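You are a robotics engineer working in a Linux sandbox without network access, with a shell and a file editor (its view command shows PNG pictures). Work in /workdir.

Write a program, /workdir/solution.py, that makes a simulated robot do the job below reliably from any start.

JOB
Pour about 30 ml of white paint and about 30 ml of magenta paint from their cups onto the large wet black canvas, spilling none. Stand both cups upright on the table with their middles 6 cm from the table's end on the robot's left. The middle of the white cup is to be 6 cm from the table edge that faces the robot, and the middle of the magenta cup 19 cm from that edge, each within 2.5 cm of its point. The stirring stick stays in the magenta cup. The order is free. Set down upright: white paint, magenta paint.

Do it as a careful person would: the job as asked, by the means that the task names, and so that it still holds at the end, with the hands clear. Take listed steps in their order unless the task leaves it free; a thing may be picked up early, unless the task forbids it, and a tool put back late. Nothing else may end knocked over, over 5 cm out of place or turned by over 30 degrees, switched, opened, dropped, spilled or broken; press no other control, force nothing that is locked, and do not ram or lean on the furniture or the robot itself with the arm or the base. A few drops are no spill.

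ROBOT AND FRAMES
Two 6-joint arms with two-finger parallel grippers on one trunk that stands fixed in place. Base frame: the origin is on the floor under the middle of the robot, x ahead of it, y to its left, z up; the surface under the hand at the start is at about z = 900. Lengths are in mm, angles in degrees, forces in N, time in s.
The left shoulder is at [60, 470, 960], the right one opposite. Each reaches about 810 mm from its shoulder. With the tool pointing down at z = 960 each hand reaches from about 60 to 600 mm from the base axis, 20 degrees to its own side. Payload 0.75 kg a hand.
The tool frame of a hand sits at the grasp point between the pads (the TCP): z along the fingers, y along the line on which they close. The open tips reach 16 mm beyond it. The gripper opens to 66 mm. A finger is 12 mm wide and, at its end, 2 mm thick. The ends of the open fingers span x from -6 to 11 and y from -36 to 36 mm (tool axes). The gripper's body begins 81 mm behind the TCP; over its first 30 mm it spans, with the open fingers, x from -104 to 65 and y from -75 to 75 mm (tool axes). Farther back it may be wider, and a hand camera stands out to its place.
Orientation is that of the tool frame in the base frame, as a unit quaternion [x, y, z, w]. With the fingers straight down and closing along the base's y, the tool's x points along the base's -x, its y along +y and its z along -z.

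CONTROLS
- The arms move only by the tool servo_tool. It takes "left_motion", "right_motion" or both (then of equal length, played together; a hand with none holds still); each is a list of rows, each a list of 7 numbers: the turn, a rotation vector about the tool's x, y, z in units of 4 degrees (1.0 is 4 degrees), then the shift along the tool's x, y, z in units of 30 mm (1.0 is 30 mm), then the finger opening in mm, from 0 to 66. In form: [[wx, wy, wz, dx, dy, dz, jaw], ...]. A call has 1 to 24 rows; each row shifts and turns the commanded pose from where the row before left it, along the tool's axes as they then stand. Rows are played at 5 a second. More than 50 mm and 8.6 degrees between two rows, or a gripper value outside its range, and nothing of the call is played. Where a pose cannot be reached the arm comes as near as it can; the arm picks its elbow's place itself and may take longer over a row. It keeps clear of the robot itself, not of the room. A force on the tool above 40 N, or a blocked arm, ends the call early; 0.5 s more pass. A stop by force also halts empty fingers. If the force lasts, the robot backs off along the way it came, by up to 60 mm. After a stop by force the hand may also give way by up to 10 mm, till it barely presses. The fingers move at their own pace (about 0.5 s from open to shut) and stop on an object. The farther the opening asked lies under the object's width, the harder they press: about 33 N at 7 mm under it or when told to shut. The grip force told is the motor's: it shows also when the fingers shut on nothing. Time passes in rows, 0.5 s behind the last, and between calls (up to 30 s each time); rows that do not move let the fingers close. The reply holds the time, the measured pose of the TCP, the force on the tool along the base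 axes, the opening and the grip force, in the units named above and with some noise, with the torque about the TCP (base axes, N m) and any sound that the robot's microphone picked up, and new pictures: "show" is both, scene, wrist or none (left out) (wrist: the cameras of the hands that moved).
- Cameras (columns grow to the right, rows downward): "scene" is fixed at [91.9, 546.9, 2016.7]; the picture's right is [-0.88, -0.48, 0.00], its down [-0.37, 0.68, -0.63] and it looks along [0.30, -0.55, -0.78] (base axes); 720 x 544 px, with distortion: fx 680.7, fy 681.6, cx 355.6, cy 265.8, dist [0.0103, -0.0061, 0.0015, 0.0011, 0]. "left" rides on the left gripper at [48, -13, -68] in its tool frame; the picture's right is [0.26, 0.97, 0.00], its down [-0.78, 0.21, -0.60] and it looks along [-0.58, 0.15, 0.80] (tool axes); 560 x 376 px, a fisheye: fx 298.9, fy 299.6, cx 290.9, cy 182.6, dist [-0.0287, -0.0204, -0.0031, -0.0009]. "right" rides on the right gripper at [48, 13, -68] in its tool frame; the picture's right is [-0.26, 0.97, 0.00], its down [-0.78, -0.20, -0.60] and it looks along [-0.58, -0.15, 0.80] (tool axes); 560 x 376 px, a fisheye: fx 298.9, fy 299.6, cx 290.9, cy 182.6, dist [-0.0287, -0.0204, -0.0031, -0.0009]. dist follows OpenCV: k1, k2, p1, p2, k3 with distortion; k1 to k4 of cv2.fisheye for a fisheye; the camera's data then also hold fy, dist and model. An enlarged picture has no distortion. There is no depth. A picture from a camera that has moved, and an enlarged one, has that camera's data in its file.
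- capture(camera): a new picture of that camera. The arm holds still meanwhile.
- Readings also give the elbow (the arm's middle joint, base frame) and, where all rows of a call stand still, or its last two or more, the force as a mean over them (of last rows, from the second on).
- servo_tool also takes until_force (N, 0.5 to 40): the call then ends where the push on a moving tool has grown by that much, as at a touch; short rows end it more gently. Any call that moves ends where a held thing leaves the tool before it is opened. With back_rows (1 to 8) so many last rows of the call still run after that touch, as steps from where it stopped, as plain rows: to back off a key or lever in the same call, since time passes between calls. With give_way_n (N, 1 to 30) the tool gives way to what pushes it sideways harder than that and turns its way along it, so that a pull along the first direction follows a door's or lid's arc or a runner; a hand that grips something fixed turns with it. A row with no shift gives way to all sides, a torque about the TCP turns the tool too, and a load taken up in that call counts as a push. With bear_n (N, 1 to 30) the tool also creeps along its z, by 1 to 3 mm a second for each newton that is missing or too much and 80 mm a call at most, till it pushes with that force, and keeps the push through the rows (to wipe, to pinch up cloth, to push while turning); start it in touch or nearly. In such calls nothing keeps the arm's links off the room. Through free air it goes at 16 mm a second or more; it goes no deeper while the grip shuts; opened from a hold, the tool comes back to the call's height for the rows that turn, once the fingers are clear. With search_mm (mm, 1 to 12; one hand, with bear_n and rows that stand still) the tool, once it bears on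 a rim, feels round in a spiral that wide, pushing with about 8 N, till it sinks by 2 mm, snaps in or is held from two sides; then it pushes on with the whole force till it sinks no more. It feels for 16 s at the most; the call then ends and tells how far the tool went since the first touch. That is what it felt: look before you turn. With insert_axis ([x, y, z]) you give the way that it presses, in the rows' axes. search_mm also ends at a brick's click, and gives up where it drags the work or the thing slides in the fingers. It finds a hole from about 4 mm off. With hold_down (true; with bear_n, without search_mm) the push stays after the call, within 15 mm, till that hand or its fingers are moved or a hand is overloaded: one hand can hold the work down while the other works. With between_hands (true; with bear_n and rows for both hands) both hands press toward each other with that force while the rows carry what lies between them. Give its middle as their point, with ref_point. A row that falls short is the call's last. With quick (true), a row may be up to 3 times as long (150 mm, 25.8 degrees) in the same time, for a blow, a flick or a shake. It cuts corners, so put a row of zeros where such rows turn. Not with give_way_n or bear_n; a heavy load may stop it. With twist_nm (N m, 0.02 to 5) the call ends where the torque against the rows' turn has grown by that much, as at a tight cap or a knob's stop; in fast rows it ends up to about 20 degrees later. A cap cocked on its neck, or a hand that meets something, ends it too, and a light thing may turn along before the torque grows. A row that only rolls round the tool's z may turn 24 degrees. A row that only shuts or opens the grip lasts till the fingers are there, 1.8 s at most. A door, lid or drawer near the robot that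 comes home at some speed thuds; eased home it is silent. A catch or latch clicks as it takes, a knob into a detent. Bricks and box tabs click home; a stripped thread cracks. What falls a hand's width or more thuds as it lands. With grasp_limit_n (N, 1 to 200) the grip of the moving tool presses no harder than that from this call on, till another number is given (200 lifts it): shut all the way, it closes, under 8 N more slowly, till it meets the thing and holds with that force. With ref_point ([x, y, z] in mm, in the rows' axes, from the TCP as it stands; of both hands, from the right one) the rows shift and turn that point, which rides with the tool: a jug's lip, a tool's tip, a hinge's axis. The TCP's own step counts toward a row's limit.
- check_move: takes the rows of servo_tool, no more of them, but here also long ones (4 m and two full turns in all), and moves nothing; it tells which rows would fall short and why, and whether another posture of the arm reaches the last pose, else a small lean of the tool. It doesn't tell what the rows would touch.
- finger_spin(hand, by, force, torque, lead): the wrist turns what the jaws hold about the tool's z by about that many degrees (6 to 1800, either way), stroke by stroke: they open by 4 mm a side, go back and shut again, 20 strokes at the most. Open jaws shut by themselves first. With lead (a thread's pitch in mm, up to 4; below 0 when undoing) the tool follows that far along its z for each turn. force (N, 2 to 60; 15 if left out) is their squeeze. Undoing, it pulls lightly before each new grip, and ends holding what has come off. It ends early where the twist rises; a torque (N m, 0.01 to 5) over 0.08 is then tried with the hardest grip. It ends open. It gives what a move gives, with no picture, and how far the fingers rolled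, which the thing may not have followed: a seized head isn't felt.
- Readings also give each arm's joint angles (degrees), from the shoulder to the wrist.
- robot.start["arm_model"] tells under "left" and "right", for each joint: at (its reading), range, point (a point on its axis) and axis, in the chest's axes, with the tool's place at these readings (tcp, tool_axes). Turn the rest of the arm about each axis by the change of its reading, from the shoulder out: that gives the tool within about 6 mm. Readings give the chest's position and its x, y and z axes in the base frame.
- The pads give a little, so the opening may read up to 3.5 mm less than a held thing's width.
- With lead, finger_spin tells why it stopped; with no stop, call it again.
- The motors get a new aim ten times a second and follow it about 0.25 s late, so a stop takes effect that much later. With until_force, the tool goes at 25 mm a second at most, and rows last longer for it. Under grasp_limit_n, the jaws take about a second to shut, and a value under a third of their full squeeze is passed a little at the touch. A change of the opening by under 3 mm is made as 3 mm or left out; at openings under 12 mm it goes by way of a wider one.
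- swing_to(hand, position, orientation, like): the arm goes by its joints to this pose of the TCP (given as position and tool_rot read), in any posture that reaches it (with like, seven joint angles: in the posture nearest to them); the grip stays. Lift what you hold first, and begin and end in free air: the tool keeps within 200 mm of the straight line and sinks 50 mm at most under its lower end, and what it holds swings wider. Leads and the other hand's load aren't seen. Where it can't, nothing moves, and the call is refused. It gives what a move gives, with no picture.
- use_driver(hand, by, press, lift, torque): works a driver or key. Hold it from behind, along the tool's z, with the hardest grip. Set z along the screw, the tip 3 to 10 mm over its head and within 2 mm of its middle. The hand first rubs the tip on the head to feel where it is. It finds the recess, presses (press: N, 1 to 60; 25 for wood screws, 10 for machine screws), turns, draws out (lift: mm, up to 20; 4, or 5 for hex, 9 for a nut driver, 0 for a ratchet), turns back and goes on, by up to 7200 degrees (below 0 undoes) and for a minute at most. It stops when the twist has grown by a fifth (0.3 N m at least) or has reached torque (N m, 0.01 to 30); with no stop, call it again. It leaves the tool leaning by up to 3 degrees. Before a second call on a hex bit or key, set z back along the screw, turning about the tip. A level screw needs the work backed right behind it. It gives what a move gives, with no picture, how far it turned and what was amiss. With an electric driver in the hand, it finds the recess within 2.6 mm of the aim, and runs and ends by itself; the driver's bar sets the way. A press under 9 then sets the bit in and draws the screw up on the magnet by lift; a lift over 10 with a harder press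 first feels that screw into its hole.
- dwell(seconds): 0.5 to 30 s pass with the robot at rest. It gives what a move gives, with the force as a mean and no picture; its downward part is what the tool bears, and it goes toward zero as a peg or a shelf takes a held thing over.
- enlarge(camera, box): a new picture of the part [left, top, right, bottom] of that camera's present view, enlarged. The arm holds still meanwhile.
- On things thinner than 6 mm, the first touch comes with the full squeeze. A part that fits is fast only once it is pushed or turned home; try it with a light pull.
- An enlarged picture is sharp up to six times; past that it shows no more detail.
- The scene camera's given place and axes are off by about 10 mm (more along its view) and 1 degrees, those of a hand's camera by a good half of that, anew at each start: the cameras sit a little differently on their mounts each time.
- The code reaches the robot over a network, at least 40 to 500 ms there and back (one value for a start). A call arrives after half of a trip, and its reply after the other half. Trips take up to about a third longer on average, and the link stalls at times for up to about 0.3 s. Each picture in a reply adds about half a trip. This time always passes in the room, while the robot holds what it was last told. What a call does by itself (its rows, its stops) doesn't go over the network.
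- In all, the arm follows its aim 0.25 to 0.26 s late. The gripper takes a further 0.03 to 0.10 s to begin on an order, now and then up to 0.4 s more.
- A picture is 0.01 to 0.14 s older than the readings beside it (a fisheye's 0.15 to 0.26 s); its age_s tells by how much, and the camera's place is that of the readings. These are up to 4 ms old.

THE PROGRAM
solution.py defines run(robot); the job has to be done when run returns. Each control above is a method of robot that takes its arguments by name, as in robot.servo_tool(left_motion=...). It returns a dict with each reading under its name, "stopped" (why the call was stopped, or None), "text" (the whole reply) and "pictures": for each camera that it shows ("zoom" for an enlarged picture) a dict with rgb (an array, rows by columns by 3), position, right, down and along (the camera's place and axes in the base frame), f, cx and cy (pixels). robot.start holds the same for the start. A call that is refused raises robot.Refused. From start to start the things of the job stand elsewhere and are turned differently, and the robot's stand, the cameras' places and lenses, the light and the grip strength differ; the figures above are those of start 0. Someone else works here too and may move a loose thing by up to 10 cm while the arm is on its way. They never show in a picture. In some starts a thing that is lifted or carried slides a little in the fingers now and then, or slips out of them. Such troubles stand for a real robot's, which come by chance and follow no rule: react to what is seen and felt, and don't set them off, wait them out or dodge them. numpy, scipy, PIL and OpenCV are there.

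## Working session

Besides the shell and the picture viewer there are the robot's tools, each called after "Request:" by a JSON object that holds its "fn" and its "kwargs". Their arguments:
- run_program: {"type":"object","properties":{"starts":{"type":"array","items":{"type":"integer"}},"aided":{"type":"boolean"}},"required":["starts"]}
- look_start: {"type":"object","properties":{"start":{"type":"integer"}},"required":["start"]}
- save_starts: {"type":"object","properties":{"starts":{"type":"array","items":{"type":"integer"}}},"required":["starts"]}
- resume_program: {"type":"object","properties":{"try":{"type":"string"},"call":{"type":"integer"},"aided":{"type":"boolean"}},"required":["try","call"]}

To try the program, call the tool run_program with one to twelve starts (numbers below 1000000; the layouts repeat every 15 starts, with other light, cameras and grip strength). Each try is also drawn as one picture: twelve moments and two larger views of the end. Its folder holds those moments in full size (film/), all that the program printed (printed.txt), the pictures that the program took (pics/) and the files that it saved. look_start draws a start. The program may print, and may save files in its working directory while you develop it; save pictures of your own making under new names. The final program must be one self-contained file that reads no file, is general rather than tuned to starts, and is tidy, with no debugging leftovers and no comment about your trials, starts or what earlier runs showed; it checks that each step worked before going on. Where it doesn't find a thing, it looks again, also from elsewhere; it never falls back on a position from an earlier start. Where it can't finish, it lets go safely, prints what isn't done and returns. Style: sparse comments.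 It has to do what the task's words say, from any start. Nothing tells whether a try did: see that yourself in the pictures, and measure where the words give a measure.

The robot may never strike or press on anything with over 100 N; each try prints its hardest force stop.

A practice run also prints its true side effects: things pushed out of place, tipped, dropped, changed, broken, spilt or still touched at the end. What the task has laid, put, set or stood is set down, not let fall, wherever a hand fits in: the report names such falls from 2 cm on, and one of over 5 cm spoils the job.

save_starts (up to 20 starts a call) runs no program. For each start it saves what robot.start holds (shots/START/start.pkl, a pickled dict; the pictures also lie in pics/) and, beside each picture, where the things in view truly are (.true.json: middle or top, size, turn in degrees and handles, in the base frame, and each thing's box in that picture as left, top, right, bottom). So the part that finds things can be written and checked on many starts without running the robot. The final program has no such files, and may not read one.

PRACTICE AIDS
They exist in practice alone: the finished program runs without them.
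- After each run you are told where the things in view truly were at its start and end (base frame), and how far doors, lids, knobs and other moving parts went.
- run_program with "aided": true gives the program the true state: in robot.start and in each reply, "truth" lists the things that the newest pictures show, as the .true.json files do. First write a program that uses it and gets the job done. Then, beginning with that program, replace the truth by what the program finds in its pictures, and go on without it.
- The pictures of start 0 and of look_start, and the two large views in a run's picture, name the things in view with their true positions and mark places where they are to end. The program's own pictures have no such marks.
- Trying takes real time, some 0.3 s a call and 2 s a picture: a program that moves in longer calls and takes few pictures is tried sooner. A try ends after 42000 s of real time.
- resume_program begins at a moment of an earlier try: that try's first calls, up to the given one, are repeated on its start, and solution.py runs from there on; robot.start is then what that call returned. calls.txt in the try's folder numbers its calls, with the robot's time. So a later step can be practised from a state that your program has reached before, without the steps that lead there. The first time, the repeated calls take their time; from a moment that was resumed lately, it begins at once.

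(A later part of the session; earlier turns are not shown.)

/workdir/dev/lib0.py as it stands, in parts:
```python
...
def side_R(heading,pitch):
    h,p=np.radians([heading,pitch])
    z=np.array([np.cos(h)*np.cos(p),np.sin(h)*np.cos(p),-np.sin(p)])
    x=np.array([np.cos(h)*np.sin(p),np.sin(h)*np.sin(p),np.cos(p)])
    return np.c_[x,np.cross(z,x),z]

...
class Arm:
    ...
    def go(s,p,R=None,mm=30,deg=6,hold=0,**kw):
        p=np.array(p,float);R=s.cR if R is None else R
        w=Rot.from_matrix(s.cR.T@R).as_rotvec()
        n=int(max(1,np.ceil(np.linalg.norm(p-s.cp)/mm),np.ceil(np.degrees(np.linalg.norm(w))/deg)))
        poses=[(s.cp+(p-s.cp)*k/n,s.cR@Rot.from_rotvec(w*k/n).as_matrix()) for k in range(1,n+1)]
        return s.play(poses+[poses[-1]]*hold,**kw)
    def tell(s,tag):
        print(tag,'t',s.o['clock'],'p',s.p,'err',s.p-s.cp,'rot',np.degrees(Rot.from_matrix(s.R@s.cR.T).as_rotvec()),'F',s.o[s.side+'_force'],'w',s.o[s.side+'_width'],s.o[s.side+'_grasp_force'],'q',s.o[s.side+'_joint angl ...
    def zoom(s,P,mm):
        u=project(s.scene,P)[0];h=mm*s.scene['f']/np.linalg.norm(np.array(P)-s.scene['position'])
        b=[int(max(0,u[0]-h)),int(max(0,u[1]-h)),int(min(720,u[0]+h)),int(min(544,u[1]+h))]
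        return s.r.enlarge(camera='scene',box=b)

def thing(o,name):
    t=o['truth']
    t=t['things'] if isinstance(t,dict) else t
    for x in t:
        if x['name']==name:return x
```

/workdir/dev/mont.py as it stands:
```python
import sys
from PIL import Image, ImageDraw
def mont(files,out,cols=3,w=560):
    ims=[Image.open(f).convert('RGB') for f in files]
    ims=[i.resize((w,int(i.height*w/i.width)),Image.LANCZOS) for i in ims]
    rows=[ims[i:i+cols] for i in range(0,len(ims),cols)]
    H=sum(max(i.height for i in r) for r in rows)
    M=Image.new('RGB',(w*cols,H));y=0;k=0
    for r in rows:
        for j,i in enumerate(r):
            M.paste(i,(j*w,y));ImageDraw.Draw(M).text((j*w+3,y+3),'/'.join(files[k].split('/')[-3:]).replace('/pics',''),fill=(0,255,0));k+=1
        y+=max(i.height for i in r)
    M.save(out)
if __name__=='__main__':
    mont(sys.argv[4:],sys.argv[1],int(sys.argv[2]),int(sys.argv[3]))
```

View /tmp/a.png

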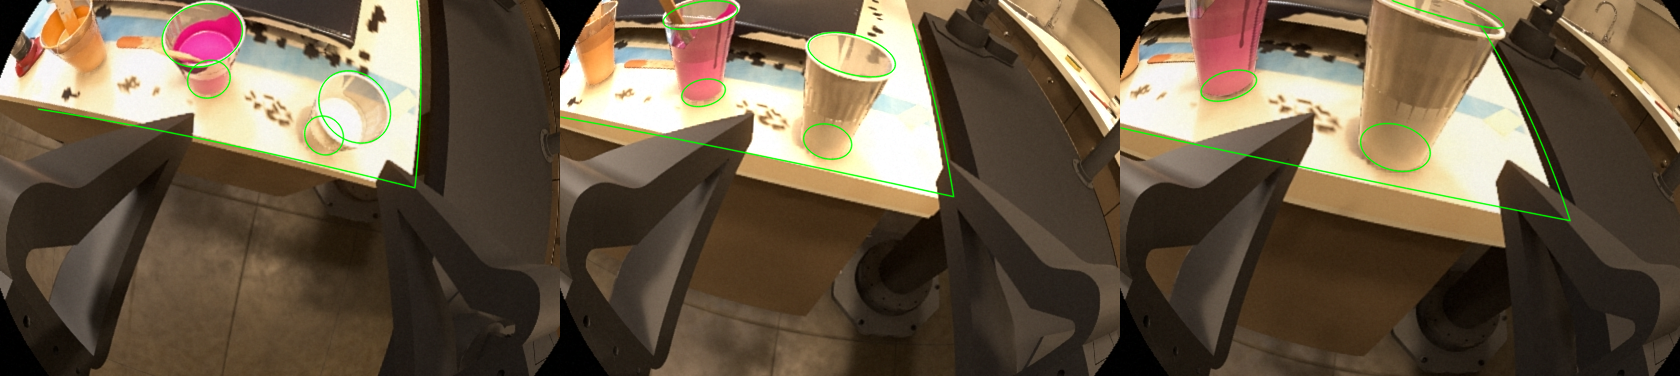

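```bash
cd /workdir/dev; cat > p2.py <<'EOF'
def run(robot):
    a=Arm(robot);b=Arm(robot,'right')
    w=np.array(thing(robot.start,'white paint cup')['centre'])
    a.go([420,400,1160],side_R(-90,85))
    a.go([w[0],w[1]+100,1000],side_R(-90,10))
    a.go([w[0],w[1]+60,943],hold=1);a.tell('pre')
    g=np.array([w[0],w[1],945.])
    a.go(g-(a.p-a.cp),mm=12,hold=2,show='wrist');a.tell('at')
    a.go(a.cp,jaw=0,grasp_limit_n=10,hold=5,show='wrist');a.tell('shut');print(a.o['text'])
    a.zoom(a.p,100)
    R0=a.cR.copy();p0=a.cp.copy()
    a.go(a.cp+[0,0,130],mm=15,hold=2,show='wrist');a.tell('up');print(thing(a.o,'white paint cup'))
    b.go([430,-280,1120],side_R(80,90)@Rot.from_euler('z',180,degrees=True).as_matrix().T if False else Rot.from_euler('z',75,degrees=True).as_matrix()@b.cR,hold=2,show='wrist');b.tell('right')
    lip_off=np.array([0,-33,51.])
    lip=np.array([480,-60,1110.])
    a.go(lip-lip_off,mm=20);a.tell('over')
    for th in [20,35,45,50,54,58,62,66,70]:
        T=Rot.from_euler('x',th,degrees=True).as_matrix()
        lip[2]=np.interp(th,[0,20,45,70],[1110,1090,1050,1020])
        a.go(lip-T@lip_off,T@R0,mm=10,deg=2,hold=5);a.tell(f'th{th}')
        robot.capture(camera='left')
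        o=robot.capture(camera='right');print(thing(o,'white paint cup'))
    for k in range(3):
        robot.dwell(seconds=2);o=robot.capture(camera='right')
    a.zoom([480,-60,980],150)
    lip[2]=1110
    a.go(lip-lip_off,R0,mm=10,deg=4,hold=3);a.tell('back');robot.capture(camera='right');a.zoom([480,-60,980],150)
    a.go([350,180,1080],mm=20)
    a.go([350,180,p0[2]],mm=10,hold=2);a.tell('down')
    a.go(a.cp,jaw=66,hold=3)
    a.go(a.cp+[0,90,0],mm=15,show='both');a.zoom([350,180,950],65)
EOF
cat lib0.py p2.py > ../solution.py
```

```text
(no output)
```

Request:
{"fn": "run_program", "kwargs": {"starts": [0], "aided": true}}

```text
start 0: the program ran to its end; ended at 68 s after 51 calls; force stops 1, the hardest at 46 N; side effects: none; picture: runs/003_start0/film.png
truly, at the start (base frame, mm): white paint cup middle [415.0, 203.0, 948.0], turned -62.0 degrees; large wet canvas middle [635.0, -211.0, 925.0], turned -91.0 degrees; island top middle [879.0, -491.0, 881.0], turned 90.0 degrees; magenta paint cup middle [559.0, 166.0, 947.0], turned 90.0 degrees; white-dipped stirring stick middle [339.0, -539.0, 901.0], turned -75.0 degrees; silicone spatula middle [440.0, -654.0, 907.0], turned -8.0 degrees; magenta-dipped stirring stick middle [564.0, 183.0, 971.0], turned 75.0 degrees; navy-dipped stirring stick middle [670.0, -632.0, 971.0], turned -157.0 degrees
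truly, at the end (base frame, mm): white paint cup middle [341.0, 165.0, 948.0], turned -65.0 degrees; large wet canvas middle [637.0, -217.0, 925.0], turned -91.0 degrees; island top middle [879.0, -491.0, 881.0], turned 90.0 degrees; magenta paint cup middle [559.0, 166.0, 947.0], turned 90.0 degrees; magenta-dipped stirring stick middle [564.0, 183.0, 971.0], turned 75.0 degrees; copper-dipped stirring stick middle [625.0, 133.0, 901.0], turned -174.0 degrees; white-dipped stirring stick middle [339.0, -539.0, 901.0], turned -75.0 degrees; gold paint cup middle [731.0, 166.0, 948.0], turned 90.0 degrees; gold-dipped stirring stick middle [743.0, 153.0, 971.0], turned -48.0 degrees; silicone spatula middle [440.0, -654.0, 907.0], turned -8.0 degrees
truly, parts that move: torch gas knob turns from 0 (shut) to 90 (open) degrees: 0 at the start, 0 to 0 on the way, 0 at the end; torch igniter button slides from 0 (shut) to 6 (open) mm: -0 at the start, -0 to -0 on the way, -0 at the end
w 49.0 7.5 q [40.3, 48.0, 0.0, 26.6, 25.5, 82.5, 132.2]
{'name': 'white paint cup', 'centre': [481.0, -3.0, 1038.0], 'size': [66.0, 66.0, 96.0], 'yaw': -52.0, 'tilt': 46, 'foot_top_z': [972.0, 1103.0]}
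th50 t 34.8 p [ 481.2    2.8 1029.6] err [ 1.2  2.5 -6.9] rot [-1.4 -0.   0.2] F [-3.9, 4.2, 0.2] w 49.0 8.2 q [40.8, 53.5, 0.0, 15.1, 23.2, 89.6, 135.3]
{'name': 'white paint cup', 'centre': [481.0, -2.0, 1037.0], 'size': [66.0, 66.0, 96.0], 'yaw': -50.0, 'tilt': 48, 'foot_top_z': [972.0, 1102.0]}
th54 t 36.9 p [ 480.     3.5 1021.1] err [  0.    2.8 -14.8] rot [-3.9  0.4  0.5] F [-7.5, 5.2, -4.2] w 49.0 8.1 q [41.1, 53.6, 0.0, 16.1, 22.2, 89.7, 135.6]
{'name': 'white paint cup', 'centre': [480.0, -1.0, 1028.0], 'size': [66.0, 66.0, 96.0], 'yaw': -50.0, 'tilt': 50, 'foot_top_z': [963.0, 1094.0]}
th58 t 39.2 p [ 478.2    6.  1025.8] err [-1.8  5.3 -9.6] rot [-6.7 -0.4  0.2] F [0.9, -1.1, -0.1] w 49.0 8.5 q [41.4, 53.6, 0.0, 14.7, 21.0, 91.2, 135.8]
{'name': 'white paint cup', 'centre': [478.0, 1.0, 1033.0], 'size': [66.0, 66.0, 96.0], 'yaw': -49.0, 'tilt': 51, 'foot_top_z': [968.0, 1098.0]}
th62 t 41.3 p [ 476.5    6.4 1012.4] err [ -3.5   5.9 -22.4] rot [-9.1  0.6  0.5] F [4.6, -3.4, -2.3] w 49.0 7.9 q [41.7, 53.6, 0.0, 16.9, 20.2, 90.8, 135.8]
{'name': 'white paint cup', 'centre': [477.0, 1.0, 1019.0], 'size': [66.0, 66.0, 96.0], 'yaw': -48.0, 'tilt': 52, 'foot_top_z': [955.0, 1084.0]}
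th66 t 43.6 p [ 473.5    9.8 1024.5] err [-6.5  9.8 -9.7] rot [-12.6  -0.2   0.3] F [-4.1, 4.6, -0.5] w 49.0 8.1 q [42.0, 54.0, 0.0, 13.4, 19.2, 93.7, 136.6]
{'name': 'white paint cup', 'centre': [474.0, 5.0, 1031.0], 'size': [66.0, 66.0, 96.0], 'yaw': -47.0, 'tilt': 53, 'foot_top_z': [967.0, 1096.0]}
th70 t 45.7 p [ 472.8   10.7 1017.3] err [ -7.2  11.5 -16.3] rot [-15.1  -0.1   0.3] F [3.2, -2.6, 1.9] w 49.0 8.1 q [42.3, 54.1, 0.0, 14.4, 18.3, 93.7, 136.6]
{'name': 'white paint cup', 'centre': [473.0, 5.0, 1024.0], 'size': [66.0, 66.0, 96.0], 'yaw': -46.0, 'tilt': 54, 'foot_top_z': [960.0, 1088.0]}
back t 58.6 p [ 473.3   -3.4 1070.6] err [-6.7 23.6 11.6] rot [-16.1  -1.5   0.5] F [-4.4, 6.6, 11.6] w 49.0 8.2 q [33.8, 35.0, 0.0, 79.1, 111.7, 62.1, 57.1]
STOP stopped in row 13 (left hand): the force on the tool passed its limit at 46 N (the readings are from after the stop); the commanded pose is now the measured one
down t 65.0 p [342.2 168.3 934.6] err [ -7.8 -11.7  -6.5] rot [-19.2  -1.9  -0.7] F [-4.0, 4.7, 12.9] w 47.7 7.2 q [20.2, 31.1, 0.0, 130.0, 111.3, 92.6, 15.8]
```

```bash
cd /workdir/runs/003_start0; head -c 3800 printed.txt | grep -v '^right_\|^chest' | cut -c1-220; ls pics | grep png | tr '\n' ' '; cd pics; python3 /workdir/dev/mont.py /tmp/a.png 4 420 $(ls *left.png | sed -n '3p;4p;7p;12p') $(ls *right.png | sed -n '4p;7p;11p;14p') $(ls *zoom.png)
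```

```text
pre t 8.1 p [416.5 265.5 946.9] err [1.5 2.5 3.9] rot [ 0.2 -0.5  0.1] F [1.2, 2.0, 4.5] w 66.0 0.0 q [1.3, 22.1, 0.0, 119.1, 84.7, 81.2, 38.8]
at t 10.2 p [411.8 201.9 941. ] err [-1.7  1.4 -0.1] rot [ 0.4 -0.2 -0.1] F [-10.9, 3.9, 4.6] w 66.0 0.1 q [11.5, 23.2, 0.0, 118.4, 92.3, 74.8, 38.9]
shut t 13.0 p [413.1 201.5 939.6] err [-0.4  1.  -1.5] rot [ 0.3  0.1 -0.1] F [-5.9, 1.1, 3.9] w 49.0 7.9 q [11.5, 23.6, 0.0, 118.1, 92.4, 74.9, 39.1]
clock: 13.0
left_position: [413.1, 201.5, 939.6]
left_tool_rot: [-0.543, 0.543, -0.452, -0.454]
left_force: [-5.9, 1.1, 3.9]
left_mean force: [-7.38, 2.34, 3.47]
left_torque: [0.3, 0.06, 0.12]
left_width: 49.0
left_grasp_force: 7.9
left_joint angles: [11.5, 23.6, 0.0, 118.1, 92.4, 74.9, 39.1]
left_elbow: [231.1, 434.9, 1211.1]
left joints allow a turn about the tool's z of: [210.0, -130.0]
up t 15.9 p [ 415.4  200.8 1056.9] err [  1.9   0.3 -14.2] rot [0.7 1.9 0.2] F [1.3, 0.8, -9.1] w 49.0 8.1 q [11.6, 8.9, 0.0, 111.7, 86.4, 74.8, 62.8]
{'name': 'white paint cup', 'centre': [415.0, 202.0, 1065.0], 'size': [66.0, 66.0, 96.0], 'yaw': -62.0, 'tilt': 2, 'foot_top_z': [1015.0, 1114.0]}
right t 19.5 p [ 429.3 -281.4 1118.7] err [-0.7 -1.4 -1.3] rot [-0.2  0.3 -0.6] F [-17.0, -8.4, -11.1] w 66.0 0.2 q [27.2, 13.5, 0.0, 60.8, -0.3, 106.3, -47.2]
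over t 22.4 p [ 479.3  -25.  1051.8] err [-0.7  2.  -7.2] rot [0.9 0.2 0. ] F [-14.8, 12.1, -2.0] w 49.0 8.0 q [35.5, 36.2, 0.0, 68.7, 87.5, 53.3, 79.6]
th20 t 26.2 p [ 482.6   -9.9 1035.3] err [  2.6   1.6 -18.1] rot [1.4 0.8 0.1] F [-9.0, 7.6, -6.4] w 49.0 8.2 q [36.2, 36.4, 0.0, 58.7, 55.6, 57.1, 106.7]
{'name': 'white paint cup', 'centre': [482.0, -11.0, 1044.0], 'size': [66.0, 66.0, 96.0], 'yaw': -60.0, 'tilt': 21, 'foot_top_z': [983.0, 1105.0]}
th35 t 29.5 p [ 481.9   -1.5 1035.9] err [ 1.9  2.2 -7.3] rot [1.  0.3 0.2] F [8.7, -4.2, 4.6] w 49.0 7.4 q [38.2, 40.2, 0.0, 44.3, 35.9, 69.0, 123.3]
{'name': 'white paint cup', 'centre': [482.0, -5.0, 1044.0], 'size': [66.0, 66.0, 96.0], 'yaw': -56.0, 'tilt': 36, 'foot_top_z': [979.0, 1109.0]}
th45 t 32.4 p [ 481.5    1.2 1030.3] err [ 1.5  1.8 -7. ] rot [0.9 0.  0.2] F [-13.4, 12.5, -4.3] w 49.0 7.5 q [40.3, 48.0, 0.0, 26.6, 25.5, 82.5, 132.2]
{'name': 'white paint cup', 'centre': [481.0, -3.0, 1038.0], 'size': [66.0, 66.0, 96.0], 'yaw': -52.0, 'tilt': 46, 'foot_top_z': [972.0, 1103.0]}
th50 t 34.8 p [ 481.2    2.8 1029.6] err [ 1.2  2.5 -6.9] rot [-1.4 -0.   0.2] F [-3.9, 4.2, 0.2] w 49.0 8.2 q [40.8, 53.5, 0.0, 15.1, 23.2, 89.6, 135.3]
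{'name': 'white paint cup', 'centre': [481.0, -2.0, 1037.0], 'size': [66.0, 66.0, 96.0], 'yaw': -50.0, 'tilt': 48, 'foot_top_z': [972.0, 1102.0]}
th54 t 36.9 p [ 480.     3.5 1021.1] err [  0.    2.8 -14.8] rot [-3.9  0.4  0.5] F [-7.5, 5.2, -4.2] w 49.0 8.1 q [41.1, 53.6, 0.0, 16.1, 22.2, 89.7, 135.6]
{'name': 'white paint cup', 'centre': [480.0, -1.0, 1028.0], 'size': [66.0, 66.0, 96.0], 'yaw': -50.0, 'tilt': 50, 'foot_top_z': [963.0, 1094.0]}
th58 t 39.2 p [ 478.2    6.  1025.8] err [-1.8  5.3 -9.6] rot [-6.7 -0.4  0.2] F [0.9, -1.1, -0.1] w 49.0 8.5 q [41.4, 53.6, 0.0, 14.7, 21.0, 91.2, 135.8]
{'name': 'white paint cup', 'centre': [478.0, 1.0, 1033.0], 'size': [66.0, 66.0, 96.0], 'yaw': -49.0, 'tilt': 51, 'foot_top_z': [968.0, 1098.0]}
th62 t 41.3 p [ 476.5    6.4 1012.4] err [ -3.5   5.9 -22.4] rot [-9.1  0.6  0.5] F [4.6, -3.4, -2.3] w 49.0 7.9 q [41.7, 53.6, 
000_left.png 000_right.png 000_scene.png 005_left.png 006_left.png 008_zoom.png 009_left.png 010_right.png 015_left.png 016_right.png 018_left.png 019_right.png 022_left.png 023_right.png 025_left.png 026_right.png 028_left.png 029_right.png 032_left.png 033_right.png 035_left.png 036_right.png 038_left.png 039_right.png 042_left.png 043_right.png 045_right.png 048_right.png 050_right.png 051_zoom.png 054_right.png 055_zoom.png 060_left.png 060_scene.png 061_zoom.png 
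```

View /tmp/a.png

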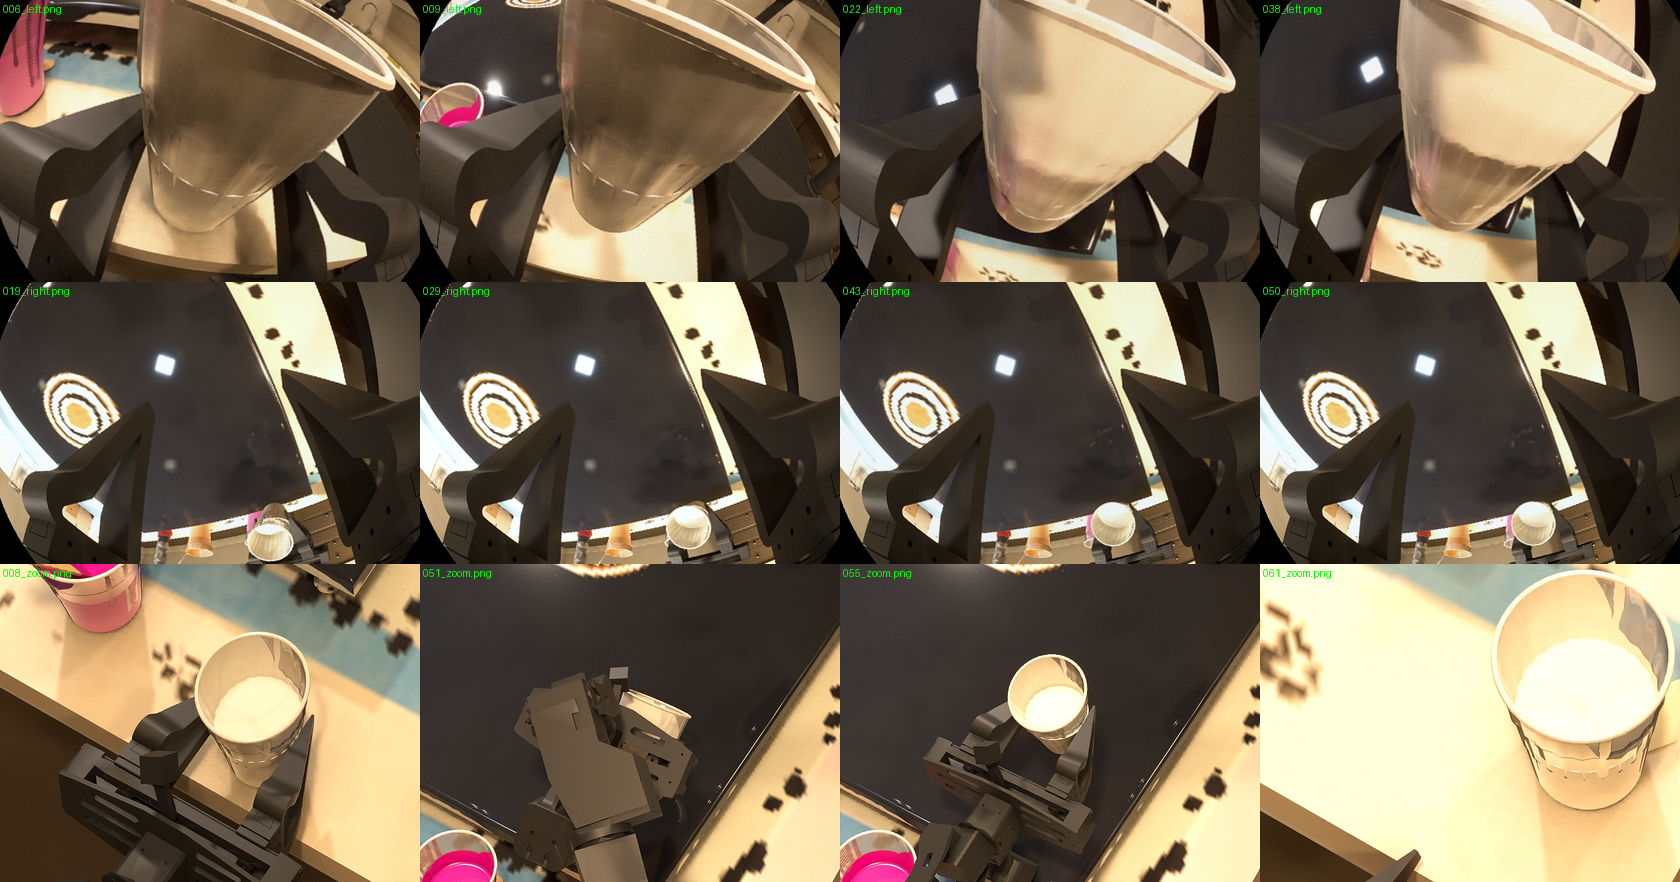

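```bash
cd /workdir/dev; cat > p3.py <<'EOF'
def Rz(d): return Rot.from_euler('z',d,degrees=True).as_matrix()
def cam_pose(eye,look):
    # right hand pose whose camera at eye looks at look, picture upright-down
    al=np.array(look,float)-eye;al/=np.linalg.norm(al)
    ri=np.cross([0,0,1],al);ri/=np.linalg.norm(ri);dn=np.cross(al,ri)
    C=np.array([[-0.26,0.97,0],[-0.78,-0.20,-0.60],[-0.58,-0.15,0.80]]).T
    R=Rot.from_matrix(np.c_[ri,dn,al]@C.T).as_matrix()
    return eye-R@np.array([48,13,-68.]),R
def run(robot):
    a=Arm(robot);b=Arm(robot,'right')
    a.go([420,400,1160],side_R(-90,85))
    for name,goal,lip,rr,hh,ths in [('white paint cup',[350,180],[490,-70],33,96,[50,56,60,63,66,69,72]),('magenta paint cup',[480,180],[620,20],36,94,[40,46,50,53,56,59,62,65])]:
        w=np.array(thing(robot.start,name)['centre'])
        a.go([w[0],w[1]+110,1000],side_R(-90,10))
        a.go([w[0],w[1]+70,943],hold=1);a.tell('pre')
        g=np.array([w[0],w[1],945.])
        a.go(g-(a.p-a.cp),mm=12,hold=2,show='wrist');a.tell('at')
        a.go(a.cp,jaw=0,grasp_limit_n=10,hold=5,show='wrist');a.tell('shut')
        R0=a.cR.copy();p0=a.cp.copy();gz=a.p[2]-900
        a.go(a.cp+[0,0,150],mm=15,hold=2,show='wrist');a.tell('up');print(thing(a.o,name))
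        H=Rz(20);R1=H@R0
        d=H@np.array([-1,0,0.]);ax=np.cross([0,0,1],d)
        lip_off=d*rr+[0,0,hh-gz]
        lip=np.array([*lip,1140.])
        eye=np.array([*(lip[:2]+Rz(25)[:2,:2]@d[:2]*170),1190.])
        p,R=cam_pose(eye,[lip[0],lip[1],1010]);print('obs',p,R)
        if name[0]=='w':
            b.go(p,R,hold=2,show='wrist');b.tell('right');print(b.o['text'][:300])
        a.go(lip-lip_off,R1,mm=20);a.tell('over')
        for th in [25]+ths:
            T=Rot.from_rotvec(ax*np.radians(th)).as_matrix()
            lip[2]=np.interp(th,[0,25,50,70],[1140,1115,1075,1050])
            a.go(lip-T@lip_off,T@R1,mm=10,deg=2,hold=5);a.tell(f'th{th}')
            o=robot.capture(camera='right');print(thing(o,name),thing(o,'magenta-dipped stirring stick') if name[0]=='m' else '')
        for k in range(4):
            robot.dwell(seconds=2);o=robot.capture(camera='right')
        robot.capture(camera='left')
        a.zoom([lip[0],lip[1],980],150)
        for th in [45,25,0]:
            T=Rot.from_rotvec(ax*np.radians(th)).as_matrix()
            lip[2]=np.interp(th,[0,25,50,70],[1140,1115,1075,1050])
            a.go(lip-T@lip_off,T@R1,mm=10,deg=4)
        a.tell('back');robot.capture(camera='right');a.zoom([lip[0],lip[1],980],150)
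        a.go([*goal,1090],R0,mm=20)
        a.go([*goal,p0[2]],mm=10,hold=2);a.tell('down')
        a.go(a.cp,jaw=66,hold=3)
        a.go(a.cp+[0,100,0],mm=15,show='both');a.zoom([*goal,950],65)
EOF
cat lib0.py p3.py > ../solution.py
```

```text
(no output)
```

Request:
{"fn": "run_program", "kwargs": {"starts": [0], "aided": true}}

```text
start 0: the program ran to its end; ended at 136 s after 88 calls; force stops 0; side effects: none; picture: runs/004_start0/film.png
truly, at the start (base frame, mm): white paint cup middle [415.0, 203.0, 948.0], turned -62.0 degrees; large wet canvas middle [635.0, -211.0, 925.0], turned -91.0 degrees; island top middle [879.0, -491.0, 881.0], turned 90.0 degrees; magenta paint cup middle [559.0, 166.0, 947.0], turned 90.0 degrees; white-dipped stirring stick middle [339.0, -539.0, 901.0], turned -75.0 degrees; silicone spatula middle [440.0, -654.0, 907.0], turned -8.0 degrees; magenta-dipped stirring stick middle [564.0, 183.0, 971.0], turned 75.0 degrees; navy-dipped stirring stick middle [670.0, -632.0, 971.0], turned -157.0 degrees
truly, at the end (base frame, mm): white paint cup middle [350.0, 182.0, 948.0], turned -62.0 degrees; large wet canvas middle [635.0, -211.0, 925.0], turned -91.0 degrees; island top middle [879.0, -491.0, 881.0], turned 90.0 degrees; magenta paint cup middle [478.0, 181.0, 947.0], turned 87.0 degrees; magenta-dipped stirring stick middle [490.0, 192.0, 970.0], turned 40.0 degrees; copper-dipped stirring stick middle [625.0, 133.0, 901.0], turned -174.0 degrees; gold paint cup middle [733.0, 166.0, 948.0], turned 90.0 degrees; gold-dipped stirring stick middle [743.0, 154.0, 970.0], turned -50.0 degrees; butane torch middle [883.0, 190.0, 977.0], turned 58.0 degrees; torch gas knob middle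 [855.0, 145.0, 1039.0], turned to 0.0 degrees (shut 0.0, open 90.0); torch igniter button middle [884.0, 192.0, 1008.0], slid to -0.0 (shut 0.0, open 6.0)
truly, parts that move: torch gas knob turns from 0 (shut) to 90 (open) degrees: 0 at the start, 0 to 0 on the way, 0 at the end; torch igniter button slides from 0 (shut) to 6 (open) mm: -0 at the start, -0 to -0 on the way, -0 at the end; rag box flap turns from 0 (shut) to 88 (open) degrees: 0 at the start, 0 to 0 on the way, 0 at the end
.8, 59.7, 44.6, 70.5]
{'name': 'magenta paint cup', 'centre': [675.0, 37.0, 1064.0], 'size': [72.0, 72.0, 94.0], 'yaw': 107.0, 'tilt': 53, 'foot_top_z': [1006.0, 1123.0]} {'name': 'magenta-dipped stirring stick', 'centre': [644.0, 32.0, 1069.0], 'size': [150.0, 18.0, 2.0], 'yaw': 177.0, 'tilt': 104, 'foot_top_z': [1026.0, 1112.0]}
th56 t 102.3 p [ 683.1   39.8 1060.3] err [ 2.2 -2.4 -6.9] rot [ 1.1  1.6 -1.3] F [6.8, -3.5, 7.7] w 53.8 8.4 q [25.4, 71.5, 0.0, 1.7, 60.1, 44.3, 67.7]
{'name': 'magenta paint cup', 'centre': [676.0, 37.0, 1064.0], 'size': [72.0, 72.0, 94.0], 'yaw': 107.0, 'tilt': 55, 'foot_top_z': [1006.0, 1122.0]} {'name': 'magenta-dipped stirring stick', 'centre': [644.0, 31.0, 1067.0], 'size': [150.0, 18.0, 2.0], 'yaw': 179.0, 'tilt': 115, 'foot_top_z': [1027.0, 1107.0]}
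th59 t 104.3 p [ 684.5   40.1 1060.4] err [ 3.7 -2.  -6.4] rot [ 1.4  1.1 -1.3] F [7.6, -3.4, 7.0] w 53.8 8.5 q [25.4, 71.6, 0.0, 1.7, 60.4, 43.7, 63.8]
{'name': 'magenta paint cup', 'centre': [677.0, 38.0, 1064.0], 'size': [72.0, 72.0, 94.0], 'yaw': 107.0, 'tilt': 59, 'foot_top_z': [1007.0, 1121.0]} {'name': 'magenta-dipped stirring stick', 'centre': [641.0, 24.0, 1060.0], 'size': [150.0, 18.0, 2.0], 'yaw': -168.0, 'tilt': 158, 'foot_top_z': [1032.0, 1088.0]}
th62 t 106.3 p [ 684.4   39.9 1060.6] err [ 3.8 -2.2 -5.9] rot [ 1.5  1.4 -1.7] F [6.5, -4.0, 6.3] w 53.8 8.8 q [25.4, 71.7, 0.0, 1.7, 60.7, 43.7, 60.8]
{'name': 'magenta paint cup', 'centre': [677.0, 37.0, 1064.0], 'size': [72.0, 72.0, 94.0], 'yaw': 107.0, 'tilt': 61, 'foot_top_z': [1008.0, 1120.0]} {'name': 'magenta-dipped stirring stick', 'centre': [640.0, 24.0, 1057.0], 'size': [150.0, 18.0, 2.0], 'yaw': -168.0, 'tilt': 163, 'foot_top_z': [1033.0, 1080.0]}
th65 t 108.4 p [ 684.5   39.9 1060.2] err [ 4.3 -2.  -5.9] rot [ 1.3  2.9 -1.6] F [5.6, -3.1, 5.1] w 53.8 8.5 q [25.4, 71.7, 0.0, 1.7, 60.7, 43.7, 59.2]
{'name': 'magenta paint cup', 'centre': [677.0, 37.0, 1063.0], 'size': [72.0, 72.0, 94.0], 'yaw': 107.0, 'tilt': 63, 'foot_top_z': [1008.0, 1119.0]} {'name': 'magenta-dipped stirring stick', 'centre': [640.0, 24.0, 1055.0], 'size': [150.0, 18.0, 2.0], 'yaw': -168.0, 'tilt': 164, 'foot_top_z': [1034.0, 1077.0]}
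back t 124.4 p [ 659.7   32.7 1046.3] err [  5.9   0.4 -39.8] rot [2.  2.5 0.3] F [16.0, -6.5, -6.5] w 53.7 8.3 q [25.5, 63.1, 0.0, 17.6, 64.3, 49.5, 115.9]
down t 131.5 p [477.8 180.6 944.1] err [-2.2  0.6  1.1] rot [ 0.4 -0.1 -0.3] F [1.8, 0.1, 4.0] w 53.7 8.3 q [12.5, 31.7, 0.0, 101.0, 90.5, 74.0, 48.2]
```

```bash
cd /workdir/runs/004_start0; grep -v '^right_\|^chest\|^left_' printed.txt | sed "s/'size[^]]*], //g; s/'name': //g; s/, 'foot_top_z[^]]*]//g; s/F \[[^]]*\]//" | cut -c1-190 | head -46; ls pics | grep png | tr '\n' ' '; cd pics; python3 /workdir/dev/mont.py /tmp/a.png 4 420 $(ls *right.png | sed -n '5p;7p;8p;9p;10p;11p;14p;15p;18p;20p;22p;23p;24p;25p;28p;29p')
```

```text
pre t 8.3 p [416.2 275.4 947. ] err [1.2 2.4 4. ] rot [ 0.2 -0.4 -0.2]  w 66.0 0.0 q [-0.3, 22.1, 0.0, 119.0, 83.3, 82.3, 38.8]
at t 10.6 p [412.4 202.5 940.3] err [-1.4  1.9 -0.7] rot [ 0.4 -0.1 -0.2]  w 66.0 0.1 q [11.4, 23.5, 0.0, 118.2, 92.3, 75.0, 38.9]
shut t 13.4 p [413.9 201.7 940.4] err [ 0.1  1.1 -0.6] rot [ 0.4  0.1 -0.1]  w 49.2 8.0 q [11.4, 23.5, 0.0, 117.9, 92.4, 74.8, 39.3]
up t 16.4 p [ 416.8  201.  1076.4] err [  3.    0.4 -14.6] rot [0.8 1.8 0.2]  w 49.1 8.1 q [11.5, 7.3, 0.0, 109.7, 85.3, 75.0, 66.5]
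{'white paint cup', 'centre': [416.0, 202.0, 1083.0], 'yaw': -62.0, 'tilt': 2}
obs [ 410.5 -150.  1128.2] [[-0.5 -0.9  0.1]
 [-0.9  0.5  0.1]
 [-0.1 -0.  -1. ]]
right t 19.8 p [ 410.8 -149.8 1124.7] err [ 0.3  0.2 -3.5] rot [-0.5  0.1 -0.1]  w 66.0 0.2 q [42.4, 23.7, 0.0, 44.2, -0.1, 105.8, -17.2]
clock: 19.8
over t 23.4 p [ 520.3  -56.9 1075.3] err [-0.7  1.8 -9.1] rot [ 1.   0.3 -0. ]  w 49.1 8.0 q [41.0, 36.5, 0.0, 63.5, 85.6, 28.6, 89.0]
th25 t 27.5 p [ 538.9  -52.5 1071.4] err [-1.3 -0.8 -7.2] rot [ 0.9  0.6 -0.2]  w 49.1 8.2 q [40.7, 37.8, 0.0, 62.6, 88.4, 24.9, 61.8]
{'white paint cup', 'centre': [534.0, -53.0, 1079.0], 'yaw': -44.0, 'tilt': 25} 
th50 t 31.7 p [ 551.   -47.5 1061.2] err [ 1.   0.7 -3.3] rot [0.7 0.  0.1]  w 49.2 7.8 q [40.6, 38.6, 0.0, 65.2, 105.8, 22.3, 19.5]
{'white paint cup', 'centre': [543.0, -49.0, 1067.0], 'yaw': -51.0, 'tilt': 51} 
th56 t 34.0 p [ 552.2  -46.8 1061.2] err [ 1.5  1.1 -2.6] rot [0.4 0.1 0.2]  w 49.2 8.2 q [40.7, 38.7, 0.0, 65.8, 110.5, 22.2, 9.2]
{'white paint cup', 'centre': [544.0, -49.0, 1067.0], 'yaw': -54.0, 'tilt': 56} 
th60 t 36.0 p [ 552.5  -47.1 1060.7] err [ 1.7  0.8 -2.6] rot [0.7 0.2 0.2]  w 49.2 7.7 q [40.9, 38.7, 0.0, 66.0, 112.6, 21.9, 3.2]
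{'white paint cup', 'centre': [544.0, -49.0, 1066.0], 'yaw': -55.0, 'tilt': 60} 
th63 t 38.0 p [ 552.   -46.5 1058. ] err [ 1.4  1.4 -4.9] rot [1.  0.  0.1]  w 49.2 8.2 q [40.9, 38.8, 0.0, 66.8, 115.4, 22.2, -2.9]
{'white paint cup', 'centre': [543.0, -49.0, 1063.0], 'yaw': -57.0, 'tilt': 64} 
th66 t 40.1 p [ 550.9  -47.7 1057.2] err [ 0.6  0.3 -5.3] rot [ 0.9  0.3 -0. ]  w 49.1 7.6 q [41.1, 38.8, 0.0, 67.1, 117.0, 22.3, -7.2]
{'white paint cup', 'centre': [542.0, -50.0, 1062.0], 'yaw': -58.0, 'tilt': 66} 
th69 t 42.1 p [ 551.6  -46.7 1057.6] err [ 1.7  1.5 -4.5] rot [ 0.7 -0.1  0.1]  w 49.1 8.2 q [41.1, 38.8, 0.0, 67.5, 120.5, 22.7, -13.6]
{'white paint cup', 'centre': [543.0, -49.0, 1062.0], 'yaw': -60.0, 'tilt': 69} 
th72 t 44.1 p [ 551.4  -47.2 1057.8] err [ 2.1  1.2 -6.4] rot [ 0.8  0.5 -0. ]  w 49.1 7.6 q [41.1, 38.9, 0.0, 67.5, 120.9, 22.7, -16.7]
{'white paint cup', 'centre': [542.0, -50.0, 1061.0], 'yaw': -61.0, 'tilt': 72} 
back t 60.6 p [ 525.7  -60.4 1054.1] err [  4.7  -1.7 -30.3] rot [2.2 1.5 0.3]  w 48.7 8.8 q [41.1, 38.8, 0.0, 62.5, 84.6, 28.2, 89.9]
down t 68.2 p [350.3 180.6 941.9] err [0.3 0.6 0.9] rot [ 0.8 -0.3 -0.2]  w 48.7 9.0 q [17.8, 16.4, 0.0, 130.6, 99.1, 71.4, 32.8]
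pre t 76.3 p [559.5 239.6 945. ] err [0.5 3.6 2. ] rot [ 0.4 -0.1 -0.5]  w 65.7 0.1 q [3.9, 42.8, 0.0, 79.1, 83.0, 81.7, 58.7]
at t 78.6 p [557.1 165.8 939.9] err [-1.4  3.4 -3.1] rot [ 0.4  0.2 -0.1]  w 65.7 0.0 q [12.2, 44.6, 0.0, 76.7, 87.1, 74.4, 60.5]
shut t 81.0 p [557.7 165.4 940.1] err [-0.8  3.  -2.9] rot [ 0.4  0.2 -0.2]  w 53.8 8.4 q [12.3, 44.7, 0.0, 76.5, 87.1, 74.4, 60.5]
up t 84.0 p [ 564.3  162.5 1064.5] err [  5.8   0.1 -28.5] rot [1.1 2.7 0.2]  w 53.8 8.8 q [12.4, 36.0, 0.0, 66.4, 81.6, 76.0, 82.4]
{'magenta paint cup', 'centre': [564.0, 162.0, 1071.0], 'yaw': 88.0, 'tilt': 3}
obs [ 540.5  -60.  1128.2] [[-0.5 -0.9  0.1]
 [-0.9  0.5  0.1]
 [-0.1 -0.  -1. ]]
over t 86.4 p [ 653.3   33.4 1077.5] err [-0.5  1.1 -8.6] rot [ 1.  1. -0.]  w 53.8 8.6 q [25.6, 60.3, 0.0, 18.2, 64.4, 49.7, 116.3]
th25 t 90.5 p [ 670.4   37.  1070.4] err [ -1.7  -2.  -11. ] rot [ 0.8  1.3 -0.3]  w 53.8 8.4 q [25.5, 64.7, 0.0, 11.4, 61.3, 47.0, 95.6]
{'magenta paint cup', 'centre': [666.0, 36.0, 1077.0], 'yaw': 108.0, 'tilt': 24} {'magenta-dipped stirring stick', 'centre': [647.0, 44.0, 1097.0], 'yaw': 150.0, 'tilt': 74}
th40 t 93.8 p [ 678.3   39.7 1063.3] err [-0.2 -1.6 -9.6] rot [ 1.1  1.2 -0.3]  w 53.8 8.4 q [25.5, 70.4, 0.0, 2.0, 57.9, 46.3, 85.3]
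{'magenta paint cup', 'centre': [673.0, 38.0, 1069.0], 'yaw': 108.0, 'tilt': 40} {'magenta-dipped stirring stick', 'centre': [645.0, 36.0, 1081.0], 'yaw': 172.0, 'tilt': 89}
th46 t 96.0 p [ 681.    39.8 1061.3] err [ 1.1 -2.  -8.6] rot [ 1.2  1.  -0.5]  w 53.8 8.2 q [25.5, 70.9, 0.0, 1.9, 58.6, 45.4, 78.5]
{'magenta paint cup', 'centre': [675.0, 38.0, 1066.0], 'yaw': 108.0, 'tilt': 46} {'magenta-dipped stirring stick', 'centre': [644.0, 33.0, 1074.0], 'yaw': 176.0, 'tilt': 100}
th50 t 98.2 p [ 681.5   39.4 1059.8] err [ 1.  -2.6 -8.1] rot [ 1.   1.1 -1. ]  w 53.8 8.6 q [25.5, 71.3, 0.0, 1.8, 59.7, 45.0, 73.5]
{'magenta paint cup', 'centre': [675.0, 37.0, 1064.0], 'yaw': 107.0, 'tilt': 50} {'magenta-dipped stirring stick', 'centre': [644.0, 32.0, 1070.0], 'yaw': 177.0, 'tilt': 102}
000_left.png 000_right.png 000_scene.png 005_left.png 006_left.png 008_left.png 009_right.png 014_right.png 016_right.png 019_right.png 021_right.png 023_right.png 026_right.png 028_right.png 030_right.png 033_right.png 035_right.png 038_right.png 040_right.png 041_left.png 042_zoom.png 047_right.png 048_zoom.png 054_left.png 054_scene.png 055_zoom.png 058_left.png 060_left.png 061_left.png 066_right.png 068_right.png 071_right.png 073_right.png 075_right.png 078_right.png 080_right.png 082_right.png 085_right.png 087_right.png 089_right.png 092_right.png 094_right.png 095_left.png 096_zoom.png 101_right.png 102_zoom.png 107_left.png 107_scene.png 108_zoom.png 
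```

View /tmp/a.png

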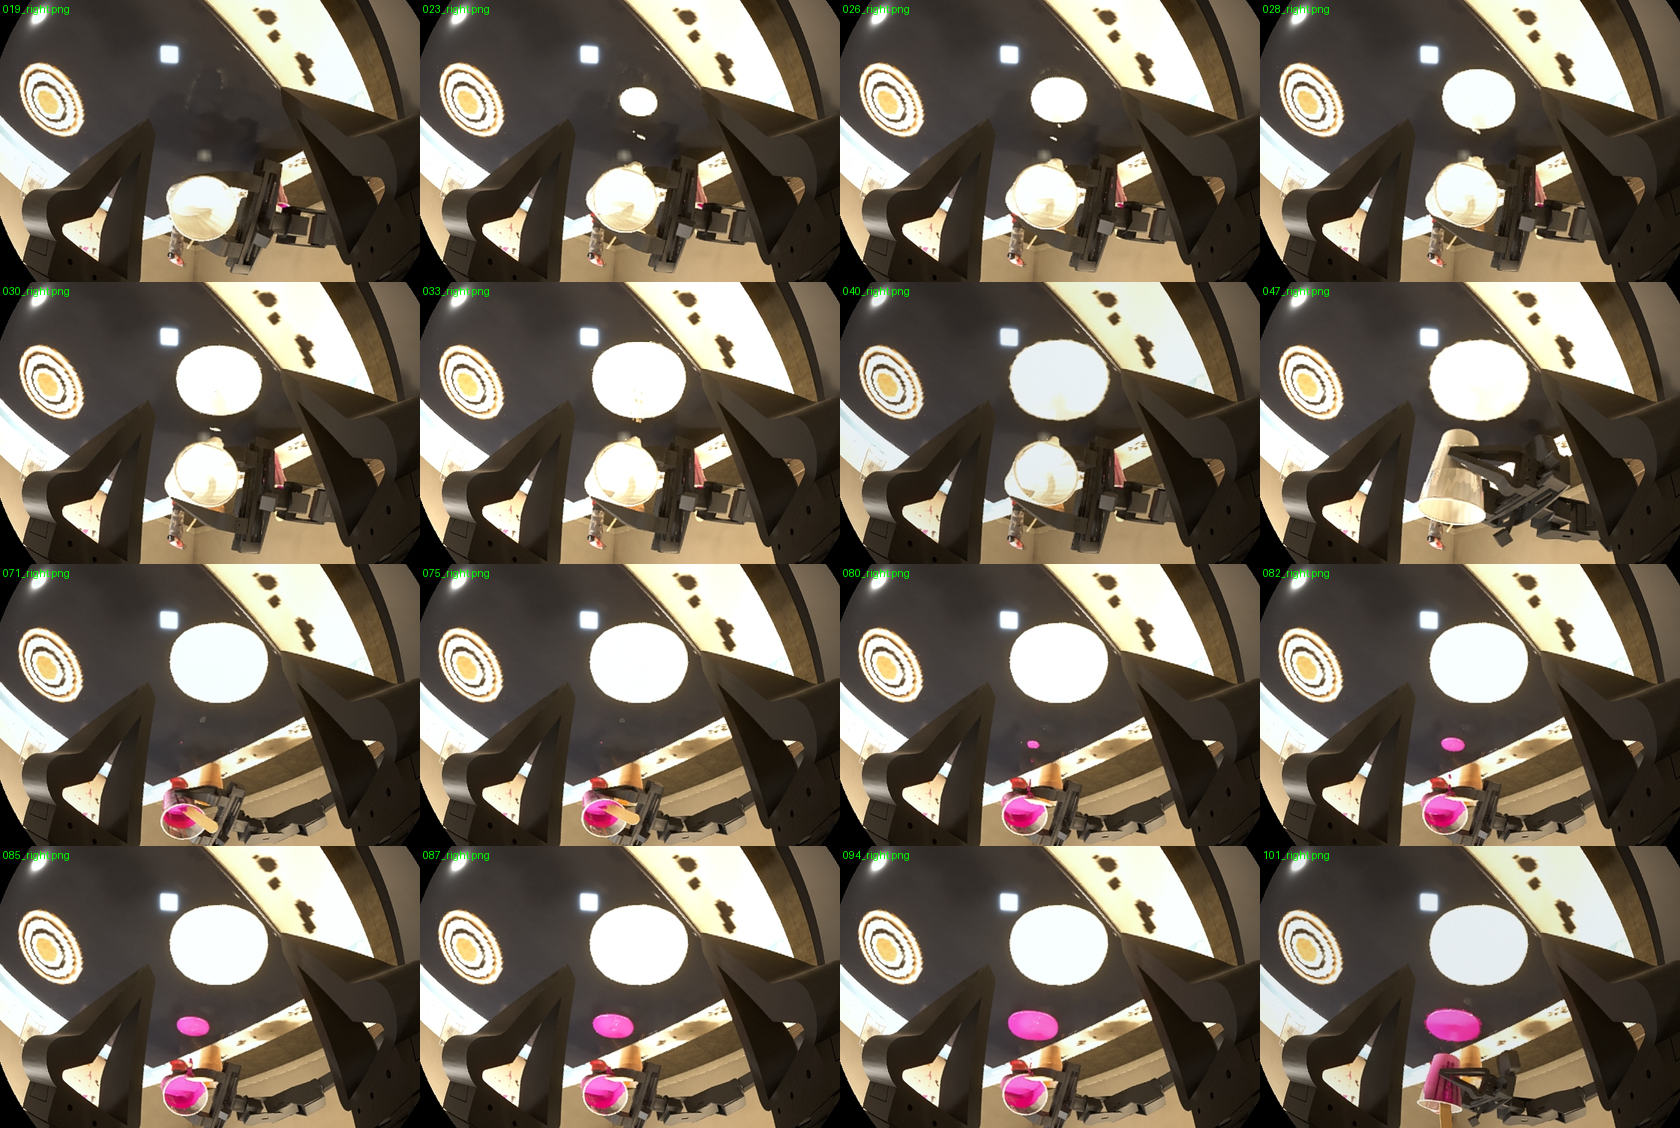

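```bash
cd /workdir/runs/004_start0/pics; python3 /workdir/dev/mont.py /tmp/a.png 3 560 ../../002_start0/pics/002_zoom.png 055_zoom.png 048_zoom.png ../../002_start0/pics/003_zoom.png 108_zoom.png 107_scene.png
```

```text
(no output)
```

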